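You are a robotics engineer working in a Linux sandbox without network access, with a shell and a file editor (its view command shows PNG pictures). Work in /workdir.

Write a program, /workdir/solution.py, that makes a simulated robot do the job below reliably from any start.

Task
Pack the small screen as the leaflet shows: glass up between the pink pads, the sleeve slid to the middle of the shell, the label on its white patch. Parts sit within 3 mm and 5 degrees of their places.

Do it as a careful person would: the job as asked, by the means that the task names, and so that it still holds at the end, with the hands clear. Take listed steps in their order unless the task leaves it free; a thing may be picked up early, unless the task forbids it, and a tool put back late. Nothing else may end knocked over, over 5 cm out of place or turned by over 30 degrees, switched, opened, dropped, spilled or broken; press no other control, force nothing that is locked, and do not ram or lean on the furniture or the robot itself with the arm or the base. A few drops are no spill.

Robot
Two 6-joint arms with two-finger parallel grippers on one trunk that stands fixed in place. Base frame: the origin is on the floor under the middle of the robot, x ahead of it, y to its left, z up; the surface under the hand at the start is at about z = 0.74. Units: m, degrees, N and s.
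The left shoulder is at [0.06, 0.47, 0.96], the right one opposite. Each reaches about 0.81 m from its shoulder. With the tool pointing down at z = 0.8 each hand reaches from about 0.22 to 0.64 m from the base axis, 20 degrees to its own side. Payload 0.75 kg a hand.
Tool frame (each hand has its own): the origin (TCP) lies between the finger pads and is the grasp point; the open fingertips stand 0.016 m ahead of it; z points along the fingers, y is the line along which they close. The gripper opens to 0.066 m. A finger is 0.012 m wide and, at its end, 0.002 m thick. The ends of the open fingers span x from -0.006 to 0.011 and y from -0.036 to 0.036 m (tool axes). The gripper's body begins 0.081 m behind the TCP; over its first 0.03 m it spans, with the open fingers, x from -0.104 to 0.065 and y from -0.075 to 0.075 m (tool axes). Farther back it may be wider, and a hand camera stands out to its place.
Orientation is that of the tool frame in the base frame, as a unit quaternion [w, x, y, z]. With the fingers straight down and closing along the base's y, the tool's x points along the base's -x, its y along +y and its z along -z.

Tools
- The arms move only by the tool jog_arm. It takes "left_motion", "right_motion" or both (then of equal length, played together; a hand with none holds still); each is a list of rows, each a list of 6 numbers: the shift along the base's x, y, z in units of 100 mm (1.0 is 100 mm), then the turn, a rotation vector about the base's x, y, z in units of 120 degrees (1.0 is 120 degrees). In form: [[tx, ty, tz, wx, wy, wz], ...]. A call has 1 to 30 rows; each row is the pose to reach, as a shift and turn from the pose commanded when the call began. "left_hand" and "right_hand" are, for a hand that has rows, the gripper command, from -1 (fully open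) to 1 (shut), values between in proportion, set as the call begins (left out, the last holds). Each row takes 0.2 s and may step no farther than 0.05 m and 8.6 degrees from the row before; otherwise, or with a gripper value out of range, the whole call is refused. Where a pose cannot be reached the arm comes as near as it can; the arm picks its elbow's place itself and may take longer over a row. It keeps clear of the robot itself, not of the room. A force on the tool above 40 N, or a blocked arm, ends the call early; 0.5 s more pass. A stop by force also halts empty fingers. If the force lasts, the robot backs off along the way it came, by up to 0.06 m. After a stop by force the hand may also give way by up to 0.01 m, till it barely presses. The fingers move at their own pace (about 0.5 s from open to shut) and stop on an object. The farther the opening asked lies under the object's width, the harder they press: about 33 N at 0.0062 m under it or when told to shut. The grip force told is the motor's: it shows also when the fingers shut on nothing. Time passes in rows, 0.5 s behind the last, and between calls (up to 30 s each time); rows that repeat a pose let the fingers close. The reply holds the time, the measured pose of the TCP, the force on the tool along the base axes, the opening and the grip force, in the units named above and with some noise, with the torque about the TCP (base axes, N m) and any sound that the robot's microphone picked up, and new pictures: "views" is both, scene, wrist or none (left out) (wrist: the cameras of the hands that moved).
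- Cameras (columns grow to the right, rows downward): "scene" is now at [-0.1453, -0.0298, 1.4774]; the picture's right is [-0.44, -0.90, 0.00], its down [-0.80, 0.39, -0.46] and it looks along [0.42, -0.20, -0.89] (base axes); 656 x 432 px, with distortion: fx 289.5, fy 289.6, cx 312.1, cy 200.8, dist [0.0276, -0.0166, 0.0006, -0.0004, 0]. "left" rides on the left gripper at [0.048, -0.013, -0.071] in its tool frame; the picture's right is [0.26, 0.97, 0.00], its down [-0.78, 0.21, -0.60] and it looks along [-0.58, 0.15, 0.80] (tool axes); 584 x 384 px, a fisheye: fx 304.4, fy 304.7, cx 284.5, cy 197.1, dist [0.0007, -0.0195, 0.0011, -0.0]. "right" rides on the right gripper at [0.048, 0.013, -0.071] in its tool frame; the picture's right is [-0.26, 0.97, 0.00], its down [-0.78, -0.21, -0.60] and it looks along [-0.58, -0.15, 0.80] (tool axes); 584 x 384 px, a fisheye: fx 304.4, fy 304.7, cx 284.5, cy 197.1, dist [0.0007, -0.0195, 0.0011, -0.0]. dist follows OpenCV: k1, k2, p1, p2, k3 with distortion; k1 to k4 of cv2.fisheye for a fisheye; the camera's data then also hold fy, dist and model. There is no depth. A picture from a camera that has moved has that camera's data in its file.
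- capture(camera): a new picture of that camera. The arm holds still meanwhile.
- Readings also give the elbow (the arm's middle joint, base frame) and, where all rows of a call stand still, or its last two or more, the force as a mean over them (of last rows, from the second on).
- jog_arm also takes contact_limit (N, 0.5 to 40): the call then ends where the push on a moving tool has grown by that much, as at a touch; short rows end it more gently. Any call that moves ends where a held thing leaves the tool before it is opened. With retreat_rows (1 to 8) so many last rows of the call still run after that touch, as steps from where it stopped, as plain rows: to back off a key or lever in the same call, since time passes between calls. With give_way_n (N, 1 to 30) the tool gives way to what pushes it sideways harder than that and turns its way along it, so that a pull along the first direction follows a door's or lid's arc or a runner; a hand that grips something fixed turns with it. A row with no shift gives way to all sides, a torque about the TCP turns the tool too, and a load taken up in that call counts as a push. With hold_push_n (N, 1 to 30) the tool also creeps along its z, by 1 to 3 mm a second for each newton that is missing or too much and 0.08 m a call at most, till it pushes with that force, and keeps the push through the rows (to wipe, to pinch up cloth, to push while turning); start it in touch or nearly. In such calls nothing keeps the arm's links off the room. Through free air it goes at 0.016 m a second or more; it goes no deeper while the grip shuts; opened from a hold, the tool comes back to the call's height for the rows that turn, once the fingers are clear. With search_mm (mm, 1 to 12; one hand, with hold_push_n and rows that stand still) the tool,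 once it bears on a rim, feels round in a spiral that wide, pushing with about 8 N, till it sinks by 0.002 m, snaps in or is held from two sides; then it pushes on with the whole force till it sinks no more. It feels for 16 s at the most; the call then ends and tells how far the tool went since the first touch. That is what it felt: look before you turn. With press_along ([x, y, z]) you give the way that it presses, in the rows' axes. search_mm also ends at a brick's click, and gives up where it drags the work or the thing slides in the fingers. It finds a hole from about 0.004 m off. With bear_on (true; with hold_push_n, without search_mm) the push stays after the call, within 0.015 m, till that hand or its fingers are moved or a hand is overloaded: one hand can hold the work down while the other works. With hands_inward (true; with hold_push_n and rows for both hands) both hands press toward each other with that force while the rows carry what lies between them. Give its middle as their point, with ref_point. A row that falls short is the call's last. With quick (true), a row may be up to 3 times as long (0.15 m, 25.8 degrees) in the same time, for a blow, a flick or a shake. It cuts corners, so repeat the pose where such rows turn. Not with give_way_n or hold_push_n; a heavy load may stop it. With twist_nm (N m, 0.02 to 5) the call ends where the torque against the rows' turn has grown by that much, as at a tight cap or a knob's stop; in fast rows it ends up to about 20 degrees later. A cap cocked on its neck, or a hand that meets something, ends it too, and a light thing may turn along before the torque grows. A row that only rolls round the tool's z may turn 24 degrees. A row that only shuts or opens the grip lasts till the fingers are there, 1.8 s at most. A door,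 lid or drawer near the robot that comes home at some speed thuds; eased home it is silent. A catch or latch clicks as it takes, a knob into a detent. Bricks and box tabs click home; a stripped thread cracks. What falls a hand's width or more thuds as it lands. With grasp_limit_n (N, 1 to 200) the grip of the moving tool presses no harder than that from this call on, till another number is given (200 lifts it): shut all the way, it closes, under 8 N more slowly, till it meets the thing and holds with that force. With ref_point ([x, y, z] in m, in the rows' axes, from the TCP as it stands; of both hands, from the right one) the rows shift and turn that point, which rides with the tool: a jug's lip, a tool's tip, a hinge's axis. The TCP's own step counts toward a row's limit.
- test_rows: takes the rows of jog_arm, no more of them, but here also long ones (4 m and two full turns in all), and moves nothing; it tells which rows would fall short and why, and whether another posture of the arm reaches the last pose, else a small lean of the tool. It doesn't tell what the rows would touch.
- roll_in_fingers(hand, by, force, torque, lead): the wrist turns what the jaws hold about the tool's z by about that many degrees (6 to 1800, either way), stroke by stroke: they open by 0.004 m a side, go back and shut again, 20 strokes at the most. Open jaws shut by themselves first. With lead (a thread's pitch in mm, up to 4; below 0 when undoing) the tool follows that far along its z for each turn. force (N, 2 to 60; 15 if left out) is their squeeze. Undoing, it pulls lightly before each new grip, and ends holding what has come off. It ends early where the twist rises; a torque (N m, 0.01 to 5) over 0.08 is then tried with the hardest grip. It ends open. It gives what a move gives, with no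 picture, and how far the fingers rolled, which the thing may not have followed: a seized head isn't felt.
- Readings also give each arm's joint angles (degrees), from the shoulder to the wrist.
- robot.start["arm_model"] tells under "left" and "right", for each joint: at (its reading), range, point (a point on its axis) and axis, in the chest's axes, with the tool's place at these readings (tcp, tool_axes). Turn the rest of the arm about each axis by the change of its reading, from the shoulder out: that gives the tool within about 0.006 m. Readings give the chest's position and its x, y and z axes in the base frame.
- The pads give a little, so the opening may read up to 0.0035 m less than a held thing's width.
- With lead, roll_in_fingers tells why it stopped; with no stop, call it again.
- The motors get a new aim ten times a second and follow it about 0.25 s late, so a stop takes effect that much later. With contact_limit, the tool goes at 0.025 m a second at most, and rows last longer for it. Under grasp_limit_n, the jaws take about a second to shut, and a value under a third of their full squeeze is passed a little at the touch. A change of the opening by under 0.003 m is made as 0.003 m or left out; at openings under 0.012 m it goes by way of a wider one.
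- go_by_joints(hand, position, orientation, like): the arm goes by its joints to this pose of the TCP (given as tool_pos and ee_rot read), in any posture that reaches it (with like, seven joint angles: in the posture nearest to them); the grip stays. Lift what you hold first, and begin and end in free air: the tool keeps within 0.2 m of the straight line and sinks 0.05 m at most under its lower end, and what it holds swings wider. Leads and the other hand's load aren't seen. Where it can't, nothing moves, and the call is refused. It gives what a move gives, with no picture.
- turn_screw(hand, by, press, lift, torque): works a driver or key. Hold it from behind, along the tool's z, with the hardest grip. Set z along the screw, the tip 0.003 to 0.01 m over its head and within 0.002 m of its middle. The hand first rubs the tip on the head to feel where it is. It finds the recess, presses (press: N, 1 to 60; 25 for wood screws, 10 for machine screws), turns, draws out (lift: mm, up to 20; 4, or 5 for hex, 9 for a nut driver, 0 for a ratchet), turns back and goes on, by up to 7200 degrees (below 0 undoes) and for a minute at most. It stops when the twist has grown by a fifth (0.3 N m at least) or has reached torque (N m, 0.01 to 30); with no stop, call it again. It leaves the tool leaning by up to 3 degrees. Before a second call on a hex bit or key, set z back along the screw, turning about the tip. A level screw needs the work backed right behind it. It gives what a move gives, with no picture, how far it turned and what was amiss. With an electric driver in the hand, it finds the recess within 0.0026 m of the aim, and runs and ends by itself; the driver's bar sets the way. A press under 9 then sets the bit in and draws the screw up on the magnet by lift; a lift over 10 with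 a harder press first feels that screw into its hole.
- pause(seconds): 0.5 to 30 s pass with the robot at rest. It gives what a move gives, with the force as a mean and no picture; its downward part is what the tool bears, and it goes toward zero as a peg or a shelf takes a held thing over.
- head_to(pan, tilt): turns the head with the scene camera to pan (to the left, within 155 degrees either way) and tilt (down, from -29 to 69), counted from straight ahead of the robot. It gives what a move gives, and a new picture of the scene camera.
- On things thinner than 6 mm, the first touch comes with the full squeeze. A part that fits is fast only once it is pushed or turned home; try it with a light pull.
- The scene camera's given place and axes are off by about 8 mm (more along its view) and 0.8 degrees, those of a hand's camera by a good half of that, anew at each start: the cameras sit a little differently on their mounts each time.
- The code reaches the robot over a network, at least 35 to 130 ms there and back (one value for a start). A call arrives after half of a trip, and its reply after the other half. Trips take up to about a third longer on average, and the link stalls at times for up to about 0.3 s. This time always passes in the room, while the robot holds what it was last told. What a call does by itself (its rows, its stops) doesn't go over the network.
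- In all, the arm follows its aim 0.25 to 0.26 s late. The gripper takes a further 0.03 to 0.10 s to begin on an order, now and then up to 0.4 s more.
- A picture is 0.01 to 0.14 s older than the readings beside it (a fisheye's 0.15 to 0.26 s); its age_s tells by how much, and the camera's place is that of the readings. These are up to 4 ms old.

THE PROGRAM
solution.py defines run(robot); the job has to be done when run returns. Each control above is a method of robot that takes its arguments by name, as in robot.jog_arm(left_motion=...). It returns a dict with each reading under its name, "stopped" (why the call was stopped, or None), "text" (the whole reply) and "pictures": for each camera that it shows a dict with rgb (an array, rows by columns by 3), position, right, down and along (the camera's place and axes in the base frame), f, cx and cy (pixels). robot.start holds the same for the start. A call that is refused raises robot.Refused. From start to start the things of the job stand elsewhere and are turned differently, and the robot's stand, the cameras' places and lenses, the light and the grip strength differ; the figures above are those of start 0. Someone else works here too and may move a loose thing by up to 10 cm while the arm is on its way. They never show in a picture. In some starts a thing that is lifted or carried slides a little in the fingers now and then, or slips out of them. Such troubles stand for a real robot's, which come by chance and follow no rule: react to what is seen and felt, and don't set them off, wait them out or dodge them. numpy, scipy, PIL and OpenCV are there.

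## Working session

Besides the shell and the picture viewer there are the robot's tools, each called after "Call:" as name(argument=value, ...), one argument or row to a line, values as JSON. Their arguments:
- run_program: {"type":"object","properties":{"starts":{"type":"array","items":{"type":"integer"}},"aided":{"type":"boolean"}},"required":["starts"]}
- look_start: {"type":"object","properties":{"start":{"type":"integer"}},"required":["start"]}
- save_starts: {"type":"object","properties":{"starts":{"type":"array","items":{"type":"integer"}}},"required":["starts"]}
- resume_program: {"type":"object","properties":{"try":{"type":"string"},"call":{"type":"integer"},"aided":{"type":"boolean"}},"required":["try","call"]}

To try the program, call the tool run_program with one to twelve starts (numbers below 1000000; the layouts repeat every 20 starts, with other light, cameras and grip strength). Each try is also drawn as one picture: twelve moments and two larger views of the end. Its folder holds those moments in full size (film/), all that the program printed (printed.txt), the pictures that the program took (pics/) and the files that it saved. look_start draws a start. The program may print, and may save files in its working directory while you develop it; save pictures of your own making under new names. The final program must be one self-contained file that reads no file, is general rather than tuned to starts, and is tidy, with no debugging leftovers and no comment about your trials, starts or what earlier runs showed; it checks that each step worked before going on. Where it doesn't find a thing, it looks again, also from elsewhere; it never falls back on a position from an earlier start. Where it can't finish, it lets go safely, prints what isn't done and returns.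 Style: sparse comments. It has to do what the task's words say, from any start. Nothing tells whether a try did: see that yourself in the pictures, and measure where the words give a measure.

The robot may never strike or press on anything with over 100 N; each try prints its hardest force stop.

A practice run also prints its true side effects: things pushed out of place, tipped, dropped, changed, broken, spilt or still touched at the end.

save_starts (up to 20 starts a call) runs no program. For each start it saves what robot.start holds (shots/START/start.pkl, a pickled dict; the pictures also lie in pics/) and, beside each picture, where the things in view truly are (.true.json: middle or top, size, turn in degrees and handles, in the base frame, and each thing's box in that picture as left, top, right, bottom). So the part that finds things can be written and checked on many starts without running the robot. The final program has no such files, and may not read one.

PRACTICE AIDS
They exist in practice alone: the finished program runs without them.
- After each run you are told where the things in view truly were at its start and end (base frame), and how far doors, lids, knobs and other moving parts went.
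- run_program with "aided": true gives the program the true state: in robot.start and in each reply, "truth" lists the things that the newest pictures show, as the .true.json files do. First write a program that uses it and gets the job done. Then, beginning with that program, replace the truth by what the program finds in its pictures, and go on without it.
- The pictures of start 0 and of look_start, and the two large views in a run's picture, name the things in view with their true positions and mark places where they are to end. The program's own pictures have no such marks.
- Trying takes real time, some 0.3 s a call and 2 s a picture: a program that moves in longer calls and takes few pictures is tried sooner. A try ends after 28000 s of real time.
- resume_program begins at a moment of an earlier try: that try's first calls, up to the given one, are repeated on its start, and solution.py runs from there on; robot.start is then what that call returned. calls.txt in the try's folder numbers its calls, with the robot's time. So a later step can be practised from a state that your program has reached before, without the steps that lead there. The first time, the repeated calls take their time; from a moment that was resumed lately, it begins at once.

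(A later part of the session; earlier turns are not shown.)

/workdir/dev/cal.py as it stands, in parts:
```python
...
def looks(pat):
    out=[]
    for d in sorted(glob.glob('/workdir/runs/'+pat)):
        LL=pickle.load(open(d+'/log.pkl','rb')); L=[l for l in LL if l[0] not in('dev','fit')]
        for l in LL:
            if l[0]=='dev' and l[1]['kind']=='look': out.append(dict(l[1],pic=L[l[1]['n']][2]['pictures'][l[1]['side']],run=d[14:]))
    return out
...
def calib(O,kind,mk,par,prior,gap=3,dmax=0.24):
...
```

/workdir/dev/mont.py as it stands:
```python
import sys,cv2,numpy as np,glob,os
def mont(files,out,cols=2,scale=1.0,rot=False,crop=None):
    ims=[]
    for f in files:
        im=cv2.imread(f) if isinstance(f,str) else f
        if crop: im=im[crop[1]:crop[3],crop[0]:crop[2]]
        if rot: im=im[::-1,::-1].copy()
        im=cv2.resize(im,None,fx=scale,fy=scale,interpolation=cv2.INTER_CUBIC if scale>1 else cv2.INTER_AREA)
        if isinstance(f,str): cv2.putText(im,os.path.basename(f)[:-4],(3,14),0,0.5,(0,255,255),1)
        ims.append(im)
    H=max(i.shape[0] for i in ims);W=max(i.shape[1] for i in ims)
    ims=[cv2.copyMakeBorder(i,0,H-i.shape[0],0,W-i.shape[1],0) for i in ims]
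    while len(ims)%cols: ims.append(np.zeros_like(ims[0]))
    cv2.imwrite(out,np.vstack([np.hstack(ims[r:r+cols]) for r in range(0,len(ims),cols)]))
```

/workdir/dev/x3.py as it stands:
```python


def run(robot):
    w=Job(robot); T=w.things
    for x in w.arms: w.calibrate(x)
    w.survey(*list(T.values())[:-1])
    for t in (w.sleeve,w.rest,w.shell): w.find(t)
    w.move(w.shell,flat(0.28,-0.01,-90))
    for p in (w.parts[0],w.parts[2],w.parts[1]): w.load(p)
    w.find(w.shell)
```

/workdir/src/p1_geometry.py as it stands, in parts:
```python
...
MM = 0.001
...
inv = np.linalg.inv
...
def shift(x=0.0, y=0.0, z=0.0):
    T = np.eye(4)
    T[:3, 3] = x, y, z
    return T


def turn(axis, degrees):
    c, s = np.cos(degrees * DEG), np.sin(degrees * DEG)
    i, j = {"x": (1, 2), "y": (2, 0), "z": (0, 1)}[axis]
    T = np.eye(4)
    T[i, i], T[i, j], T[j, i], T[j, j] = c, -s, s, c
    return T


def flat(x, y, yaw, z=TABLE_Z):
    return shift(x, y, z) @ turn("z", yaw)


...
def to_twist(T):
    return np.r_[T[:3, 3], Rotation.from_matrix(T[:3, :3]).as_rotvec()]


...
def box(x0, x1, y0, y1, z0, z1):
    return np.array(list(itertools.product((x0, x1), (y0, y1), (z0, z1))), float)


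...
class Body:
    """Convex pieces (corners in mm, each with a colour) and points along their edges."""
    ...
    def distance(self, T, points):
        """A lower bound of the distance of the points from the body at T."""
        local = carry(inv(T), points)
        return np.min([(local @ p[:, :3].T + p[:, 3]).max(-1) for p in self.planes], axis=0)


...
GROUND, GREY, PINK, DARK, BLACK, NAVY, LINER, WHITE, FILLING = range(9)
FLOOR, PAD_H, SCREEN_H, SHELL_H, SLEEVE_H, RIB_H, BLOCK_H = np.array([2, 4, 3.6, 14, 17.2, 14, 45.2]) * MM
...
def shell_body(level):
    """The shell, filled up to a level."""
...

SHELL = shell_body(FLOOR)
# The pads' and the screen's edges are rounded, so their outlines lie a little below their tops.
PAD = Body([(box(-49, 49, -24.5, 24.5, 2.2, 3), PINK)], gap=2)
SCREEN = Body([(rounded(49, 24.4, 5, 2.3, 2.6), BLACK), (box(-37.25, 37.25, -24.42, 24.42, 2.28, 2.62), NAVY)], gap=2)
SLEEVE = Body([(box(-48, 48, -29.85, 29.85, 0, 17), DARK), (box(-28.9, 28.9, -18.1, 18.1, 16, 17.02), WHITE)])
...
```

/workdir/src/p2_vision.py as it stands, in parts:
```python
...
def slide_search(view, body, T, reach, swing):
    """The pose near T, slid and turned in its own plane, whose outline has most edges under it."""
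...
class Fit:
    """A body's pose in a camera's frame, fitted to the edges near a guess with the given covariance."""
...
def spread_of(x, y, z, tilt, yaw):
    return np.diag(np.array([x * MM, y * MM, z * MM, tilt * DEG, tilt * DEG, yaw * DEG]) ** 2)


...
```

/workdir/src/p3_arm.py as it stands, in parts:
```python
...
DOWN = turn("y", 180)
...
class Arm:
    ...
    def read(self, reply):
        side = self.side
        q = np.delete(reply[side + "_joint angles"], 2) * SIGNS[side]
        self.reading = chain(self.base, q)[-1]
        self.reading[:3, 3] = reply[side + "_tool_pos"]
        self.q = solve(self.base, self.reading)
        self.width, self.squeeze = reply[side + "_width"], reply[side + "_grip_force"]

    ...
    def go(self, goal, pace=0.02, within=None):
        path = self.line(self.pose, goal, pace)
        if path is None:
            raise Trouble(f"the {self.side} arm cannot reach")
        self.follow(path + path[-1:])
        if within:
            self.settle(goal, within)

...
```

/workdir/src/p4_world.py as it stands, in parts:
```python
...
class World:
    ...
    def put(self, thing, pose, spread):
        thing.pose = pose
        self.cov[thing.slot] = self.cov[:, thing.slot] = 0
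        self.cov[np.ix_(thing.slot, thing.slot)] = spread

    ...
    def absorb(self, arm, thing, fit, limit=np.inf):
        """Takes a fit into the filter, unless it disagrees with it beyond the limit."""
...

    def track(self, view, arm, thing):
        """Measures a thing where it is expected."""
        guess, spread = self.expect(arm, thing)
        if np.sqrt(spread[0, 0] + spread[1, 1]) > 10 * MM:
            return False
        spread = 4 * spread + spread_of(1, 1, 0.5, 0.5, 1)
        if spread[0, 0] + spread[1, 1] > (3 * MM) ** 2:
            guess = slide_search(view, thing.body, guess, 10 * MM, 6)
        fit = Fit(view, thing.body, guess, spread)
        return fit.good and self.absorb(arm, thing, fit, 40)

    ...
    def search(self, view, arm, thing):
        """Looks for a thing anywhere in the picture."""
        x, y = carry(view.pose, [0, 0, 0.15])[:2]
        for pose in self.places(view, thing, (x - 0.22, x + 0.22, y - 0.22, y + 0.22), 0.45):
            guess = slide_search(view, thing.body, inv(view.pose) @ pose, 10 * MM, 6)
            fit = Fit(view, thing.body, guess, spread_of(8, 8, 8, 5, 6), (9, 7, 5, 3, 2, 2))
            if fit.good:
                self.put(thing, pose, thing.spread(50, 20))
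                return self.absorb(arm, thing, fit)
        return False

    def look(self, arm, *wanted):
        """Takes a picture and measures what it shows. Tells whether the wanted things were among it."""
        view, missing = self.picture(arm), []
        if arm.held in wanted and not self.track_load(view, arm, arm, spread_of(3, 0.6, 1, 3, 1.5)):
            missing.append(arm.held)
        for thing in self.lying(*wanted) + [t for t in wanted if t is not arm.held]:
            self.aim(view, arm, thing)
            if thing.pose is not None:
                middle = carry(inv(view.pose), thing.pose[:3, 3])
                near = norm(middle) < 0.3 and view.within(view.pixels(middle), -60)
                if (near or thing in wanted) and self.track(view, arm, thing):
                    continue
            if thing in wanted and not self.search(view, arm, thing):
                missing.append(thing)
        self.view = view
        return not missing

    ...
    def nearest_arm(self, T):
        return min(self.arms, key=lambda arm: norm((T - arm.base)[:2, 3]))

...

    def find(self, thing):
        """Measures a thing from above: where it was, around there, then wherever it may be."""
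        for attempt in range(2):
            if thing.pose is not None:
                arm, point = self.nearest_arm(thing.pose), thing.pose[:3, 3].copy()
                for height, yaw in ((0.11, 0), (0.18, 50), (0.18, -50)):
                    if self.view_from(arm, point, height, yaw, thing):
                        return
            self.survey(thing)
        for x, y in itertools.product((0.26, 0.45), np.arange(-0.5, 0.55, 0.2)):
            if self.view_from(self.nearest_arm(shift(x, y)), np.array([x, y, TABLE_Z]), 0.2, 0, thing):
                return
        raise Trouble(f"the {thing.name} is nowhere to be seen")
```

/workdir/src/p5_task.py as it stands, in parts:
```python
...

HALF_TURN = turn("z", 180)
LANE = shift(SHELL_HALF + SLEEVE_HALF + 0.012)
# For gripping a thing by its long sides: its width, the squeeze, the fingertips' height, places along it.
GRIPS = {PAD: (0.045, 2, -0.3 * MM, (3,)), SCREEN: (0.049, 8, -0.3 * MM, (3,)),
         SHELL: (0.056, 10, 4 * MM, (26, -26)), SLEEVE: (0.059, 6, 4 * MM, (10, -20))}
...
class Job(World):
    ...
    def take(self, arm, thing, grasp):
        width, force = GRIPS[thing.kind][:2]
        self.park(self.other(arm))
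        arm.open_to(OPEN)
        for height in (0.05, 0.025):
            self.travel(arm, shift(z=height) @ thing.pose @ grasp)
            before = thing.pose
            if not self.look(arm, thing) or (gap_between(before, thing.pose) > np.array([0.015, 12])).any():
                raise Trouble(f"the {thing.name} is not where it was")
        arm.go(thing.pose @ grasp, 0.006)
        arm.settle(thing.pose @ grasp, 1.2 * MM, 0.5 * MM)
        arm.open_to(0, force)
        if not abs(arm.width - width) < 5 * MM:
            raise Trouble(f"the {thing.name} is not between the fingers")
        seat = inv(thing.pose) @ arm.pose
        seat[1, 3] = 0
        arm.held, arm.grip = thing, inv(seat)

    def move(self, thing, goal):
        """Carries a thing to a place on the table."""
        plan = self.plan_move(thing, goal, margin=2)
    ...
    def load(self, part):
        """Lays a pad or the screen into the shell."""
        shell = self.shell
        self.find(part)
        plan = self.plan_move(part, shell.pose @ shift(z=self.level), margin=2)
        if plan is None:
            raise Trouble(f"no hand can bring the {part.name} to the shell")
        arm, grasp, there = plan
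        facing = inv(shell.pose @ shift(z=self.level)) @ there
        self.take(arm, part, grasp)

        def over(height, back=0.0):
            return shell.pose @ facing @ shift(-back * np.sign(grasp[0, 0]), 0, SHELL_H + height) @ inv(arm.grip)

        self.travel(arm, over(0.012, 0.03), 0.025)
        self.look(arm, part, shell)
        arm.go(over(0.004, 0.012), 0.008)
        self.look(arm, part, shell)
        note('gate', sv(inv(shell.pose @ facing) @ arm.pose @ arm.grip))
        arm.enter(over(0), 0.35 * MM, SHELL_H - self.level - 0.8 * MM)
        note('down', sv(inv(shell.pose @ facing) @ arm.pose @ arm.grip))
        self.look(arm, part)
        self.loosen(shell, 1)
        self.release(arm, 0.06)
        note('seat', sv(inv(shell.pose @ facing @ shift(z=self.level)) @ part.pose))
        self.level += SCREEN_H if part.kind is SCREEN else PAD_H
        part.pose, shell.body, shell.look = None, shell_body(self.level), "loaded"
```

```bash
cd /workdir && cut -c1-150 runs/018_start12/notes.txt | tail -n +9 | grep -v " rest  "
```

```text
[23] look left ['rest'] ok (295.5 233.6 848.6 | 178.3 -0.0 179.2) dq [-0.02  0.13  0.13  1.41  0.98 -0.02] z 0.0
[27]     r shell      q 0.98 n 136 d 214 chi   5.0 inn (-5.5 0.1 2.4 | 0.5 -1.3 -0.9) (390.5 -36.1 740.0 | 0.0 -0.0 167.4)
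[27] look right ['shell'] ok (352.8 -30.5 848.1 | -179.8 0.5 -179.9) dq [ 0.17  0.4  -0.1  -1.45 -0.91  0.02] z 0.2
[28]     open r 66.0 -> 66.0 f 0.1 moved [ 0.15  0.21 -0.08]
[33]     r shell      q 0.89 n 143 d 163 chi  17.1 inn (3.7 1.4 -1.0 | 0.2 2.6 -0.2) (383.8 -36.4 740.0 | 0.0 -0.0 166.7)
[33] look right ['shell'] ok (412.3 -42.1 795.8 | -180.0 2.0 -13.2) dq [-0.05  0.4  -0.2  -0.18 -0.26  0.05] z 0.2
[35]     r shell      q 0.90 n 134 d 140 chi   3.4 inn (-0.1 -0.1 -1.0 | 0.1 0.1 0.1) (381.1 -34.6 740.0 | 0.0 0.0 167.1)
[35] look right ['shell'] ok (405.4 -40.1 770.5 | 180.0 0.1 -12.8) dq [ 0.28  0.28  0.02 -0.17 -0.39 -0.06] z 0.3
[45]     settle r True 9 off (0.2 -0.3 0.5 | 0.0 0.0 0.3)
[46]     open r 0.0 -> 55.9 f 9.7 moved [-0.81 -0.94  0.2 ]
[53]     load shell q 0.84 n 120 inn (-1.4 -0.1 0.6 | -0.2 -0.2 -0.5) grip (-24.2 -0.1 3.2 | 179.5 -0.1 -179.3)
[53] look right ['shell'] ok (277.9 13.5 758.0 | 179.8 0.2 90.2) dq [ 0.28  0.28  0.02 -0.17 -0.39 -0.06] z 0.3
[55]     open r 66.0 -> 65.9 f 0.0 moved [-1.1  -1.76 -2.76]
[57]     r shell      q 0.90 n 135 d 138 chi   3.1 inn (1.8 -1.5 1.1 | -0.2 -0.2 0.1) (280.4 -9.6 740.0 | -0.0 -0.0 -90.0)
[57] look right ['shell'] ok (279.9 12.0 770.9 | 179.3 0.1 90.5) dq [ 0.2   0.36 -0.09 -0.15 -0.48  0.08] z 0.2
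[61]     l first pad  q 1.00 n 182 d 200 chi   0.2 inn (-3.1 -0.5 3.8 | -0.3 -0.0 -2.4) (334.5 129.1 753.7 | -0.3 -0.0 3.6)
[61] look left ['first pad'] ok (309.8 132.2 859.9 | -179.9 0.1 -179.9) dq [ 0.05  0.18  0.1   1.34  0.93 -0.18] z 0.0
[62]     open l 66.0 -> 65.9 f 0.0 moved [ 0.14 -0.33  0.11]
[64]     l first pad  q 1.00 n 164 d 141 chi   3.4 inn (1.2 -0.4 -0.9 | 0.1 -0.1 -0.0) (343.9 138.6 752.6 | -0.1 0.0 5.1)
[64] look left ['first pad'] ok (339.8 136.5 803.0 | -179.8 0.2 -174.7) dq [ 1.73  0.08  0.23  1.46  1.1  -0.1 ] z -0.4
[67]     l first pad  q 1.00 n 162 d 117 chi   1.8 inn (0.2 0.1 0.4 | 0.0 -0.0 0.0) (344.6 138.1 752.5 | -0.1 -0.0 5.0)
[67] look left ['first pad'] ok (341.5 134.8 776.9 | -179.7 0.2 -174.8) dq [ 1.73  0.23 -0.04  1.54  1.23 -0.06] z -0.7
[68]     settle l True 0 off (-0.2 -0.8 -0.2 | 0.1 0.2 0.1)
[69]     open l 0.0 -> 43.9 f 2.4 moved [-0.03  0.08 -0.2 ]
[73]     load first pad q 0.79 n 99 inn (-0.2 -0.4 -4.5 | -2.1 -5.8 -2.4) grip (-2.2 0.1 4.5 | 177.8 -5.9 -177.4)
[73] look left ['first pad', 'shell'] MISSING q 0.79 n 99 (283.3 -35.9 768.4 | -180.0 0.2 90.3) dq [ 1.73  0.23 -0.04  1.54  1.23 -0.06] z -0.7
[75]     load first pad q 0.80 n 99 inn (-0.1 0.0 -0.2 | -0.1 -0.3 -0.1) grip (-2.1 0.0 4.7 | 177.7 -6.2 -177.3)
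[75] look left ['first pad', 'shell'] MISSING q 0.80 n 99 (281.7 -19.7 764.0 | 177.8 -5.6 92.6) dq [ 1.73  0.23 -0.04  1.54  1.23 -0.06] z -0.7
[75] gate (12.3 1.3 19.3 | -0.0 -0.6 -0.1)
[88]     settle l True 12 off (0.2 -0.1 0.3 | -0.0 -0.2 -0.1)
[89] down (-3.8 -1.0 6.7 | -0.5 0.8 0.2)
[90]     load first pad q 0.55 n 112 inn (0.0 0.0 0.0 | -0.0 0.0 0.0) grip FAILED
[90] look left ['first pad'] MISSING q 0.55 n 112 (279.9 -3.9 751.4 | 178.1 -7.0 92.9) dq [ 1.73  0.23 -0.04  1.54  1.23 -0.06] z -0.7
[91]     open l 60.0 -> 59.8 f 0.1 moved [-0.51  0.16 -0.03]
[93]     l first pad  q 1.00 n 144 d 120 chi   2.3 inn (0.9 0.4 5.7 | 0.4 -0.8 2.5) (280.3 -6.9 752.4 | 0.1 -0.1 -87.3)
[93] look left ['first pad'] ok (280.2 -5.0 780.9 | 178.1 -6.9 93.0) dq [ 1.73  0.22 -0.04  1.54  1.24 -0.06] z -0.7
[93] seat (-2.8 -0.1 10.4 | 0.1 -0.1 2.7)
[96]     l screen     q 0.94 n 477 d 206 chi   0.2 inn (1.6 -1.3 3.2 | 0.1 0.4 -1.0) (335.5 232.6 753.1 | 0.1 0.4 5.0)
[96] look left ['screen'] ok (298.4 228.7 860.4 | -180.0 0.2 179.9) dq [ 1.71  0.26 -0.11  1.57  1.23 -0.06] z -0.6
[97]     open l 66.0 -> 65.8 f 0.0 moved [0.51 0.66 0.36]
[99]     l screen     q 0.95 n 393 d 140 chi   0.5 inn (-0.1 0.1 0.2 | -0.1 -0.2 0.1) (335.2 232.6 753.3 | 0.0 0.2 5.1)
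[99] look left ['screen'] ok (331.0 231.5 803.1 | -179.8 -0.2 -174.9) dq [ 1.68  0.25 -0.1   1.58  1.25 -0.09] z -0.6
[101]     l screen     q 0.92 n 347 d 118 chi   0.5 inn (-0.2 0.0 0.1 | -0.1 -0.1 0.0) (335.2 232.7 753.4 | -0.0 0.2 5.1)
[101] look left ['screen'] ok (332.7 232.1 779.9 | -179.9 -0.0 -174.9) dq [ 1.7   0.2  -0.09  1.54  1.27 -0.09] z -0.8
[103]     settle l True 1 off (0.3 0.7 -0.2 | -0.1 0.0 0.1)
[104]     open l 0.0 -> 48.4 f 8.9 moved [-0.1 -0.1 -0.3]
[108]     load screen q 0.80 n 228 inn (0.1 0.0 0.5 | -0.4 -0.2 0.0) grip (-3.6 -0.0 -0.9 | 179.6 -0.3 179.9)
[108] look left ['screen', 'shell'] MISSING q 0.80 n 228 (282.5 -35.1 766.6 | 179.6 0.3 90.3) dq [ 1.7   0.2  -0.09  1.54  1.27 -0.09] z -0.8
[110]     load screen q 0.84 n 228 inn (-0.1 -0.0 0.0 | -0.1 0.0 -0.0) grip (-3.4 -0.0 -0.9 | 179.5 -0.2 179.9)
[110] look left ['screen', 'shell'] MISSING q 0.84 n 228 (280.4 -20.0 756.9 | 179.6 0.0 90.1) dq [ 1.7   0.2  -0.09  1.54  1.27 -0.09] z -0.8
[110] gate (13.7 0.0 17.8 | -0.2 -0.3 0.1)
[137]     settle l True 26 off (0.1 0.1 -0.7 | 0.0 -0.2 0.2)
[138] down (2.2 2.2 16.7 | -0.0 -0.3 -0.1)
[139]     load screen q 0.87 n 226 inn (0.0 0.0 0.3 | 0.9 0.5 0.1) grip (-3.4 -0.1 -1.3 | -179.6 0.3 179.9)
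[139] look left ['screen'] ok (283.0 -8.6 755.7 | 179.4 0.2 89.8) dq [ 1.7   0.2  -0.09  1.54  1.27 -0.09] z -0.8
[140]     open l 60.0 -> 60.5 f 0.3 moved [-0.51  0.11  0.53]
[142]     l screen     q 0.98 n 324 d 120 chi   1.5 inn (-0.7 -2.3 0.1 | -0.9 0.2 -0.5) (280.8 -11.5 757.0 | 0.2 0.3 -90.5)
[142] look left ['screen'] ok (284.2 -9.4 786.1 | 179.2 0.2 89.8) dq [ 1.69  0.2  -0.08  1.55  1.23 -0.1 ] z -0.8
[142] seat (1.8 0.4 11.0 | 0.2 0.3 -0.6)
[145]     l second pad q 1.00 n 197 d 203 chi   0.3 inn (-3.7 -2.1 4.0 | -0.2 0.2 -0.8) (326.4 326.6 754.0 | -0.2 0.2 5.2)
[145] look left ['second pad'] ok (297.1 323.8 861.4 | -179.9 0.2 -179.8) dq [ 1.68  0.26 -0.15  1.53  1.18 -0.2 ] z -0.6
[146]     open l 66.0 -> 66.0 f 0.1 moved [ 0.21  0.46 -0.33]
[148]     l second pad q 1.00 n 171 d 141 chi   0.6 inn (-0.1 0.2 -0.2 | 0.3 -0.2 0.0) (326.1 326.8 753.9 | -0.0 0.1 5.3)
[148] look left ['second pad'] ok (322.7 323.2 804.2 | -179.9 -0.2 -175.0) dq [ 1.67  0.24 -0.14  1.55  1.23 -0.27] z -0.7
[151]     l second pad q 1.00 n 160 d 119 chi   0.7 inn (-0.0 -0.2 -0.3 | 0.0 -0.2 -0.0) (325.8 326.8 753.8 | -0.0 -0.0 5.3)
[151] look left ['second pad'] ok (322.6 324.8 780.8 | -180.0 -0.0 -174.8) dq [ 1.69  0.21 -0.07  1.48  1.16 -0.24] z -0.6
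[158]     settle l True 6 off (-0.1 -0.0 -0.0 | 0.0 0.1 -0.1)
[159]     open l 0.0 -> 44.7 f 1.8 moved [-1.12  0.23  0.49]
[163]     load second pad q 0.78 n 105 inn (-0.2 -0.3 -3.3 | -1.7 -4.9 -2.1) grip (-3.5 0.1 3.9 | 178.0 -4.7 -177.9)
[163] look left ['second pad', 'shell'] MISSING q 0.78 n 105 (282.6 -34.6 768.1 | 179.9 0.4 90.3) dq [ 1.69  0.21 -0.07  1.48  1.16 -0.24] z -0.6
[165]     load second pad q 0.77 n 105 inn (-0.0 0.0 -0.2 | 0.1 -0.2 -0.0) grip (-3.5 0.0 4.0 | 178.1 -4.9 -177.9)
[165] look left ['second pad', 'shell'] MISSING q 0.77 n 105 (281.7 -19.0 764.0 | 178.1 -4.1 92.2) dq [ 1.69  0.21 -0.07  1.48  1.16 -0.24] z -0.6
[165] gate (12.9 1.3 20.0 | 0.0 -0.8 0.0)
[170]     settle l True 4 off (-0.4 0.1 -0.5 | -0.1 -0.3 -0.2)
[171] down (0.4 0.2 15.8 | -0.1 -0.3 -0.1)
[172]     load second pad q 0.76 n 103 inn (0.0 0.0 0.4 | -0.4 -5.3 -0.4) grip (-3.1 -0.0 4.0 | 177.5 -10.1 -177.4)
[172] look left ['second pad'] ok (281.1 -6.6 760.1 | 178.2 -4.5 92.1) dq [ 1.69  0.21 -0.07  1.48  1.16 -0.24] z -0.6
[173]     open l 60.0 -> 59.7 f 0.0 moved [-0.43 -0.09  0.3 ]
[175]     l second pad q 0.86 n 162 d 119 chi  10.8 inn (2.2 -4.9 6.2 | 1.9 8.3 2.4) (276.3 -11.7 762.8 | 1.3 2.6 -88.1)
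[175] look left ['second pad'] ok (282.3 -7.7 790.5 | 177.9 -4.5 92.3) dq [ 1.67  0.21 -0.06  1.51  1.12 -0.26] z -0.6
[175] seat (2.1 -4.1 13.2 | 1.3 2.6 1.8)
[180] look right ['shell'] MISSING q 0.25 n 102 (243.0 -10.5 850.8 | 179.7 0.2 -179.9) dq [ 0.2   0.36 -0.09 -0.15 -0.48  0.08] z 0.2
[182] look right ['shell'] MISSING q 0.30 n 104 (240.3 -57.3 920.0 | -179.8 0.0 -130.3) dq [ 0.2   0.36 -0.09 -0.15 -0.48  0.08] z 0.2
[185] look right ['shell'] MISSING q 0.56 n 106 (239.6 37.9 921.3 | 179.9 -0.1 129.8) dq [ 0.2   0.36 -0.09 -0.15 -0.48  0.08] z 0.2
[191] look right ['shell'] MISSING q 0.20 n 92 (192.2 -501.0 941.2 | -179.9 0.3 179.8) dq [ 0.2   0.36 -0.09 -0.15 -0.48  0.08] z 0.2
[193] look right ['shell'] MISSING q 0.20 n 92 (189.4 -301.5 939.8 | -180.0 -0.1 179.8) dq [ 0.2   0.36 -0.09 -0.15 -0.48  0.08] z 0.2
[195] look right ['shell'] MISSING q 0.20 n 92 (191.6 -101.6 939.9 | 179.8 0.1 -180.0) dq [ 0.2   0.36 -0.09 -0.15 -0.48  0.08] z 0.2
[198] look left ['shell'] MISSING q 0.20 n 92 (191.3 100.0 940.4 | -179.9 0.1 180.0) dq [ 1.67  0.21 -0.06  1.51  1.12 -0.26] z -0.6
[200] look left ['shell'] MISSING q 0.20 n 92 (189.9 299.0 941.0 | -179.6 0.3 180.0) dq [ 1.67  0.21 -0.06  1.51  1.12 -0.26] z -0.6
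[202] look left ['shell'] MISSING q 0.14 n 111 (189.7 499.3 938.8 | -179.9 -0.1 179.8) dq [ 1.67  0.21 -0.06  1.51  1.12 -0.26] z -0.6
[205] look right ['shell'] MISSING q 0.25 n 99 (381.0 -500.7 941.1 | 180.0 -0.1 179.9) dq [ 0.2   0.36 -0.09 -0.15 -0.48  0.08] z 0.2
[207] look right ['shell'] MISSING q 0.25 n 99 (380.4 -300.8 942.6 | 180.0 0.1 179.9) dq [ 0.2   0.36 -0.09 -0.15 -0.48  0.08] z 0.2
[209] look right ['shell'] MISSING q 0.25 n 99 (380.7 -100.2 940.7 | 180.0 0.1 179.8) dq [ 0.2   0.36 -0.09 -0.15 -0.48  0.08] z 0.2
[213] look left ['shell'] MISSING q 0.25 n 99 (382.0 101.1 939.1 | -179.9 -0.0 179.9) dq [ 1.67  0.21 -0.06  1.51  1.12 -0.26] z -0.6
[216] look left ['shell'] MISSING q 0.97 n 87 (381.8 300.8 942.0 | -179.8 0.2 -179.9) dq [ 1.71  0.2  -0.1   1.44  1.23 -0.19] z -0.7
[218] look left ['shell'] MISSING q 0.26 n 91 (380.2 498.6 941.2 | 180.0 -0.0 179.9) dq [ 1.71  0.2  -0.1   1.44  1.23 -0.19] z -0.7
[218] Traceback (most recent call last):
  File "solution.py", line 1128, in run
    try: _run(REC)
         ~~~~^^^^^
  File "solution.py", line 1069, in run
    w.find(w.shell)
    ~~~~~~^^^^^^^^^
  File "solution.py", line 952, in find
    raise Trouble(f"the {thing.name} is nowhere to be seen")
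<run_path>.Trouble: the shell is nowhere to be seen
```

```bash
cd /workdir/dev && python show.py 018_start12 61 73 75 93 108 139 s=0.9 c=3
```

```text
[61, 73, 75, 93, 108, 139]
```

View /workdir/v/a.png

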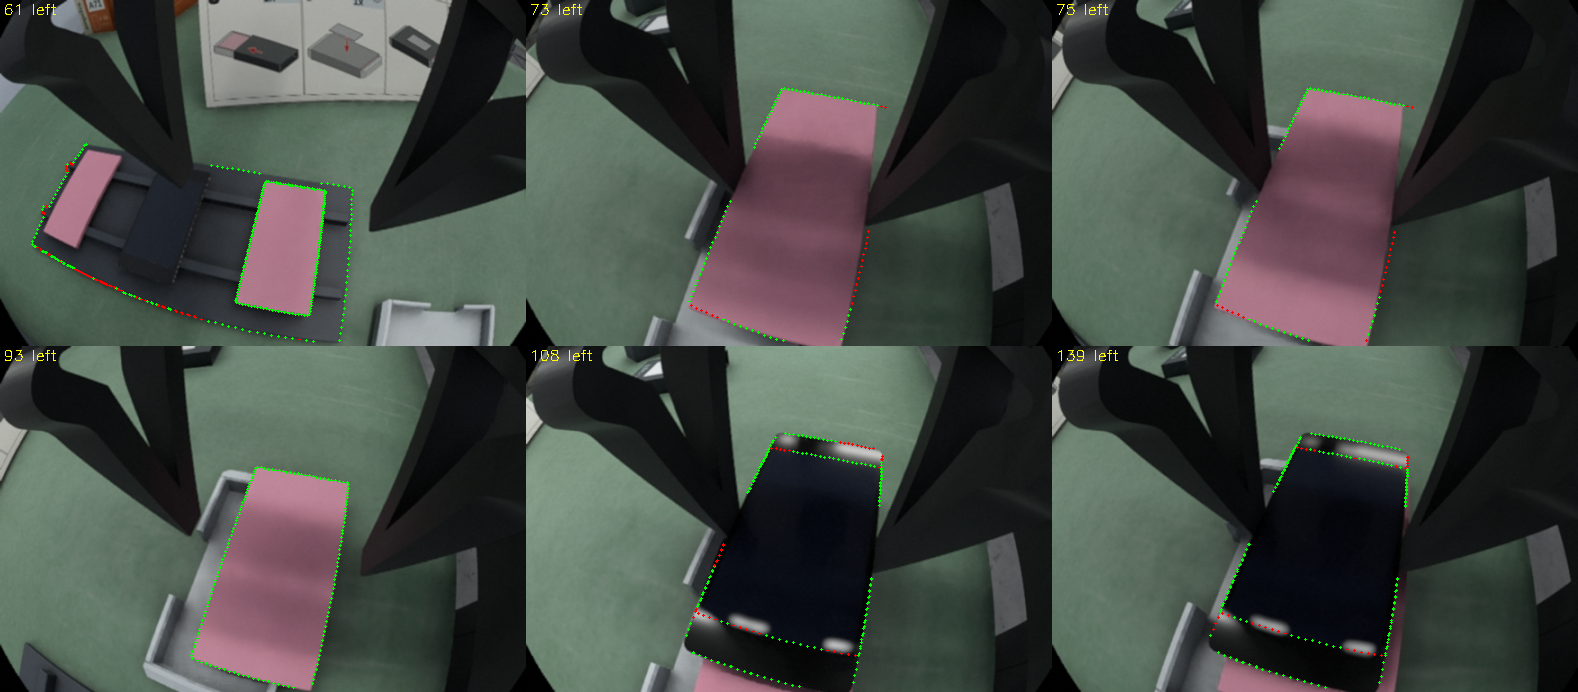

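```bash
cd /workdir && python - <<'E'
s=open('src/p1_geometry.py').read()
s=s.replace('''SHELL = shell_body(FLOOR)
# The pads' and the screen's edges are rounded, so their outlines lie a little below their tops.
PAD = Body([(box(-49, 49, -24.5, 24.5, 2.2, 3), PINK)], gap=2)
''','''def pad_body(width):
    """A pad, squeezed to a width."""
    return Body([(box(-49, 49, -width / MM / 2, width / MM / 2, 2.2, 3), PINK)], gap=2)


SHELL = shell_body(FLOOR)
# The pads' and the screen's edges are rounded, so their outlines lie a little below their tops.
PAD = pad_body(0.049)
''')
s=s.replace('''def flat(x, y''','''HALF_TURN = turn("z", 180)


def flat(x, y''')
open('src/p1_geometry.py','w').write(s)

s=open('src/p4_world.py').read()
s=s.replace('''            guess = slide_search(view, thing.body, inv(view.pose) @ pose, 10 * MM, 6)
            fit = Fit(view, thing.body, guess, spread_of(8, 8, 8, 5, 6), (9, 7, 5, 3, 2, 2))
            if fit.good:
''','''            if thing.pose is not None and thing.look != "block" and pose[:2, 0] @ thing.pose[:2, 0] < 0:
                pose = pose @ HALF_TURN
            guess = slide_search(view, thing.body, inv(view.pose) @ pose, 10 * MM, 6)
            fit = Fit(view, thing.body, guess, spread_of(8, 8, 8, 5, 6), (9, 7, 5, 3, 2, 2))
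            if fit.good:
                if thing.pose is not None and self.absorb(arm, thing, fit, 25):
                    return True
''')
s=s.replace('''    def track(self, view, arm, thing):''','''    def track(self, view, arm, thing, least):''')
s=s.replace("return fit.good and self.absorb(arm, thing, fit, 40)","return fit.good and fit.quality > least and self.absorb(arm, thing, fit, 40)")
s=s.replace("self.track(view, arm, thing):","self.track(view, arm, thing, 0.65 if thing in wanted else 0.85):")
s=s.replace('''        thing.pose = pose

    def loosen''','''        thing.pose, thing.body = pose, PAD if thing.kind is PAD else thing.body

    def loosen''')
s=s.replace('''    def find(self, thing):
        """Measures a thing from above: where it was, around there, then wherever it may be."""
        for attempt in range(2):
            if thing.pose is not None:
                arm, point = self.nearest_arm(thing.pose), thing.pose[:3, 3].copy()
''','''    def find(self, thing, by=None):
        """Measures a thing from above: where it was, around there, then wherever it may be."""
        for attempt in range(2):
            if thing.pose is not None:
                arm, point = by or self.nearest_arm(thing.pose), thing.pose[:3, 3].copy()
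''')
open('src/p4_world.py','w').write(s)

s=open('src/p5_task.py').read()
s=s.replace('HALF_TURN = turn("z", 180)\n','')
s=s.replace('''        arm.held, arm.grip = thing, inv(seat)
''','''        arm.held, arm.grip = thing, inv(seat)
        if thing.kind is PAD:
            thing.body = pad_body(arm.width)
''')
s=s.replace('''        self.look(arm, part, shell)
        arm.go(over(0.004, 0.012), 0.008)
        self.look(arm, part, shell)
''','''        assert self.look(arm, part, shell)
        arm.go(over(0.004, 0.012), 0.008)
        self.look(arm, part, shell)
''')
open('src/p5_task.py','w').write(s)
s=open('dev/x3.py').read()
s=s.replace("    for t in (w.sleeve,w.rest,w.shell): w.find(t)\n","    for a in w.arms: w.find(w.shell,a)\n    for t in (w.sleeve,w.rest): w.find(t)\n")
s=s.replace("    for p in","    w.find(w.shell,w.left)\n    for p in")
open('dev/x3.py','w').write(s)
E
./build.sh dev/x3.py dev/hook.py; cd dev; cat > d3.py <<'E'
from cal import *
from c3 import pad
O=looks('018_*')
for n in (73,75,163,165):
    o=[o for o in O if o['n']==n][0]; o['poses']={'first pad':o['tip']@inv(shift(-3*MM,0,-0.3*MM)@DOWN)}; o['wanted']=['first pad']; print(o['width'])
    ob=calib([o],'pad',pad,dict(L=49,W=22,z0=3.2),dict(W=1)); print(to_twist(inv(ob[0]['T0'])@ob[0]['T'])*np.r_[[1000]*3,[57.3]*3])
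E
python d3.py | awk 'NR%7==1||NR%7==6||NR%7==0'
```

```text
1145 solution.py
0.0438
1 1 [1.   0.13] 1.0 {'L': 49.0, 'W': 21.87, 'z0': 3.2}
[-0.3   0.14 -0.99  0.16 -0.09  0.06]
0.0438
1 1 [1.   0.16] 1.0 {'L': 49.0, 'W': 21.85, 'z0': 3.2}
[-0.24  0.11 -1.03  0.22 -0.06  0.1 ]
0.0447
1 1 [1.  0.1] 1.0 {'L': 49.0, 'W': 22.22, 'z0': 3.2}
[ 0.73  0.01 -0.78  0.1   0.44  0.19]
0.0447
1 1 [1.   0.09] 1.0 {'L': 49.0, 'W': 22.3, 'z0': 3.2}
[ 0.76  0.01 -1.04  0.1   0.15  0.1 ]
```

Call:
run_program(
  starts=[12],
)

```text
start 12: the program ran to its end; ended at 142 s after 82 calls; force stops 0; side effects: none; picture: runs/019_start12/film.png
truly, at the start (base frame, m): moulded screen shell middle [0.382, -0.034, 0.747], turned 167.0 degrees; foam pad middle [0.336, 0.126, 0.756], turned 3.0 degrees; small phone screen middle [0.33, 0.221, 0.756], turned 3.0 degrees; foam pad middle [0.325, 0.316, 0.756], turned 3.0 degrees; card sleeve middle [0.43, -0.217, 0.749], turned -169.0 degrees; sleeve label middle [0.53, -0.309, 0.785], turned -34.0 degrees; label block middle [0.552, -0.324, 0.762], turned -124.0 degrees; ribbed pad rest middle [0.33, 0.221, 0.747], turned -87.0 degrees; sleeve leaflet middle [0.631, 0.078, 0.873], turned -70.0 degrees
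truly, at the end (base frame, m): moulded screen shell middle [0.281, -0.011, 0.747], turned -90.0 degrees; foam pad middle [0.324, 0.08, 0.756], turned -21.0 degrees; small phone screen middle [0.33, 0.221, 0.756], turned 3.0 degrees; foam pad middle [0.325, 0.316, 0.756], turned 3.0 degrees; card sleeve middle [0.43, -0.217, 0.749], turned -169.0 degrees; sleeve label middle [0.53, -0.309, 0.785], turned -34.0 degrees; ribbed pad rest middle [0.33, 0.221, 0.747], turned -87.0 degrees; sleeve leaflet middle [0.631, 0.078, 0.873], turned -70.0 degrees; label block middle [0.552, -0.324, 0.762], turned -124.0 degrees
lution.py", line 1060, in load
    self.travel(arm, over(0.012, 0.03), 0.025)
    ~~~~~~~~~~~^^^^^^^^^^^^^^^^^^^^^^^^^^^^^^^
  File "solution.py", line 906, in travel
    arm.go(T, pace)
    ~~~~~~^^^^^^^^^
  File "solution.py", line 623, in go
    self.follow(path + path[-1:])
    ~~~~~~~~~~~^^^^^^^^^^^^^^^^^^
  File "solution.py", line 602, in follow
    self.play(commands[i:i + 20], **options)
    ~~~~~~~~~^^^^^^^^^^^^^^^^^^^^^^^^^^^^^^^
  File "solution.py", line 589, in play
    raise Trouble(f"the {self.side} arm was stopped: {stopped}")
<run_path>.Trouble: the left arm was stopped: stopped in row 10 (left hand): the held thing left the tool; the commanded pose is now the measured one
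```

```bash
cd /workdir && cut -c1-140 runs/019_start12/notes.txt | grep -v " rest  " | grep -v "look.* ok " | head -90
```

```text
[4]     open l 45.0 -> 45.0 f 0.0 moved [-1.26 -0.1  -1.36]
[6]     open l 20.0 -> 20.0 f 0.0 moved [0.93 0.17 0.03]
[8]     open l 66.0 -> 65.9 f 0.1 moved [-0.92 -0.34 -0.27]
[11]     open r 45.0 -> 45.0 f 0.1 moved [-0.2 -0.1 -0.1]
[13]     open r 20.0 -> 20.0 f 0.0 moved [-0.   -0.22  0.01]
[15]     open r 66.0 -> 66.0 f 0.1 moved [ 0.07 -0.15 -0.09]
[21]     l shell      q 0.96 n 139 d 205 chi   1.2 inn (4.8 13.8 2.1 | 1.8 -1.0 4.8) (385.5 -34.4 740.0 | 0.0 -0.0 166.2)
[26]     r shell      q 0.97 n 143 d 214 chi   1.8 inn (2.3 2.5 3.2 | 0.3 -2.0 0.7) (387.8 -32.9 740.0 | 0.0 -0.0 167.2)
[29]     r shell      q 0.91 n  64 d 261 chi   8.5 inn (2.6 4.5 -3.4 | 0.8 -0.4 0.1) (386.5 -33.5 740.0 | -0.0 -0.0 166.2)
[29]     r sleeve     q 0.95 n 187 d 219 chi   1.2 inn (0.5 -3.7 -0.3 | 0.3 -0.5 -1.3) (432.8 -216.4 740.0 | 0.0 -0.0 10.6)
[34]     open r 66.0 -> 66.0 f 0.0 moved [ 1.03 -0.29  1.49]
[37]     r shell      q 0.94 n 140 d 164 chi  11.6 inn (3.7 0.0 0.3 | 0.0 1.6 -0.1) (382.0 -33.6 740.0 | -0.0 -0.0 166.5)
[39]     r shell      q 0.93 n 135 d 140 chi   0.9 inn (-0.1 -0.3 -0.4 | -0.1 0.0 -0.0) (381.8 -33.7 740.0 | -0.0 -0.0 166.4)
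[49]     settle r True 9 off (-0.1 -0.2 0.4 | 0.1 0.1 -0.3)
[50]     open r 0.0 -> 55.9 f 8.7 moved [-0.77 -0.87 -1.02]
[57]     load shell q 0.85 n 120 inn (-1.6 0.0 -0.3 | -0.7 -0.0 -0.5) grip (-23.8 -0.2 2.8 | 179.2 0.1 -179.4)
[59]     open r 66.0 -> 65.9 f 0.1 moved [-0.08 -0.94 -0.71]
[61]     r shell      q 0.90 n 135 d 144 chi   2.7 inn (1.4 -1.7 0.7 | -0.4 0.3 0.2) (280.4 -10.8 740.0 | -0.0 0.0 -89.8)
[65]     l shell      q 0.84 n 134 d 209 chi   0.3 inn (-0.6 -0.2 -0.2 | -0.3 -0.1 -0.0) (280.7 -10.6 740.0 | -0.0 0.0 -89.9)
[67]     l first pad  q 1.00 n 183 d 200 chi   0.8 inn (-10.6 -3.7 3.9 | -0.3 -0.4 -3.1) (334.9 127.8 753.8 | -0.3 -0.4 2.9)
[68]     open l 66.0 -> 65.9 f 0.0 moved [-0.08  0.17  0.27]
[70]     l first pad  q 1.00 n 160 d 141 chi   0.4 inn (-0.3 0.3 0.0 | 0.3 -0.1 -0.0) (334.6 128.0 753.9 | -0.1 -0.4 3.0)
[73]     l first pad  q 1.00 n 157 d 118 chi   1.7 inn (-0.5 0.3 -0.1 | 0.0 -0.0 -0.0) (334.2 128.1 753.9 | -0.0 -0.3 3.0)
[79]     settle l True 5 off (0.1 1.2 -0.4 | 0.0 -0.2 -0.3)
[80]     open l 0.0 -> 44.6 f 1.5 moved [ 0.13 -2.44  1.78]
[82] Traceback (most recent call last):
  File "solution.py", line 1143, in run
    try: _run(REC)
         ~~~~^^^^^
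  File "solution.py", line 1083, in run
    for p in (w.parts[0],w.parts[2],w.parts[1]): w.load(p)
                                                 ~~~~~~^^^
  File "solution.py", line 1060, in load
    self.travel(arm, over(0.012, 0.03), 0.025)
    ~~~~~~~~~~~^^^^^^^^^^^^^^^^^^^^^^^^^^^^^^^
  File "solution.py", line 906, in travel
    arm.go(T, pace)
    ~~~~~~^^^^^^^^^
  File "solution.py", line 623, in go
    self.follow(path + path[-1:])
    ~~~~~~~~~~~^^^^^^^^^^^^^^^^^^
  File "solution.py", line 602, in follow
    self.play(commands[i:i + 20], **options)
    ~~~~~~~~~^^^^^^^^^^^^^^^^^^^^^^^^^^^^^^^
  File "solution.py", line 589, in play
    raise Trouble(f"the {self.side} arm was stopped: {stopped}")
<run_path>.Trouble: the left arm was stopped: stopped in row 10 (left hand): the held thing left the tool; the commanded pose is now the mea
```

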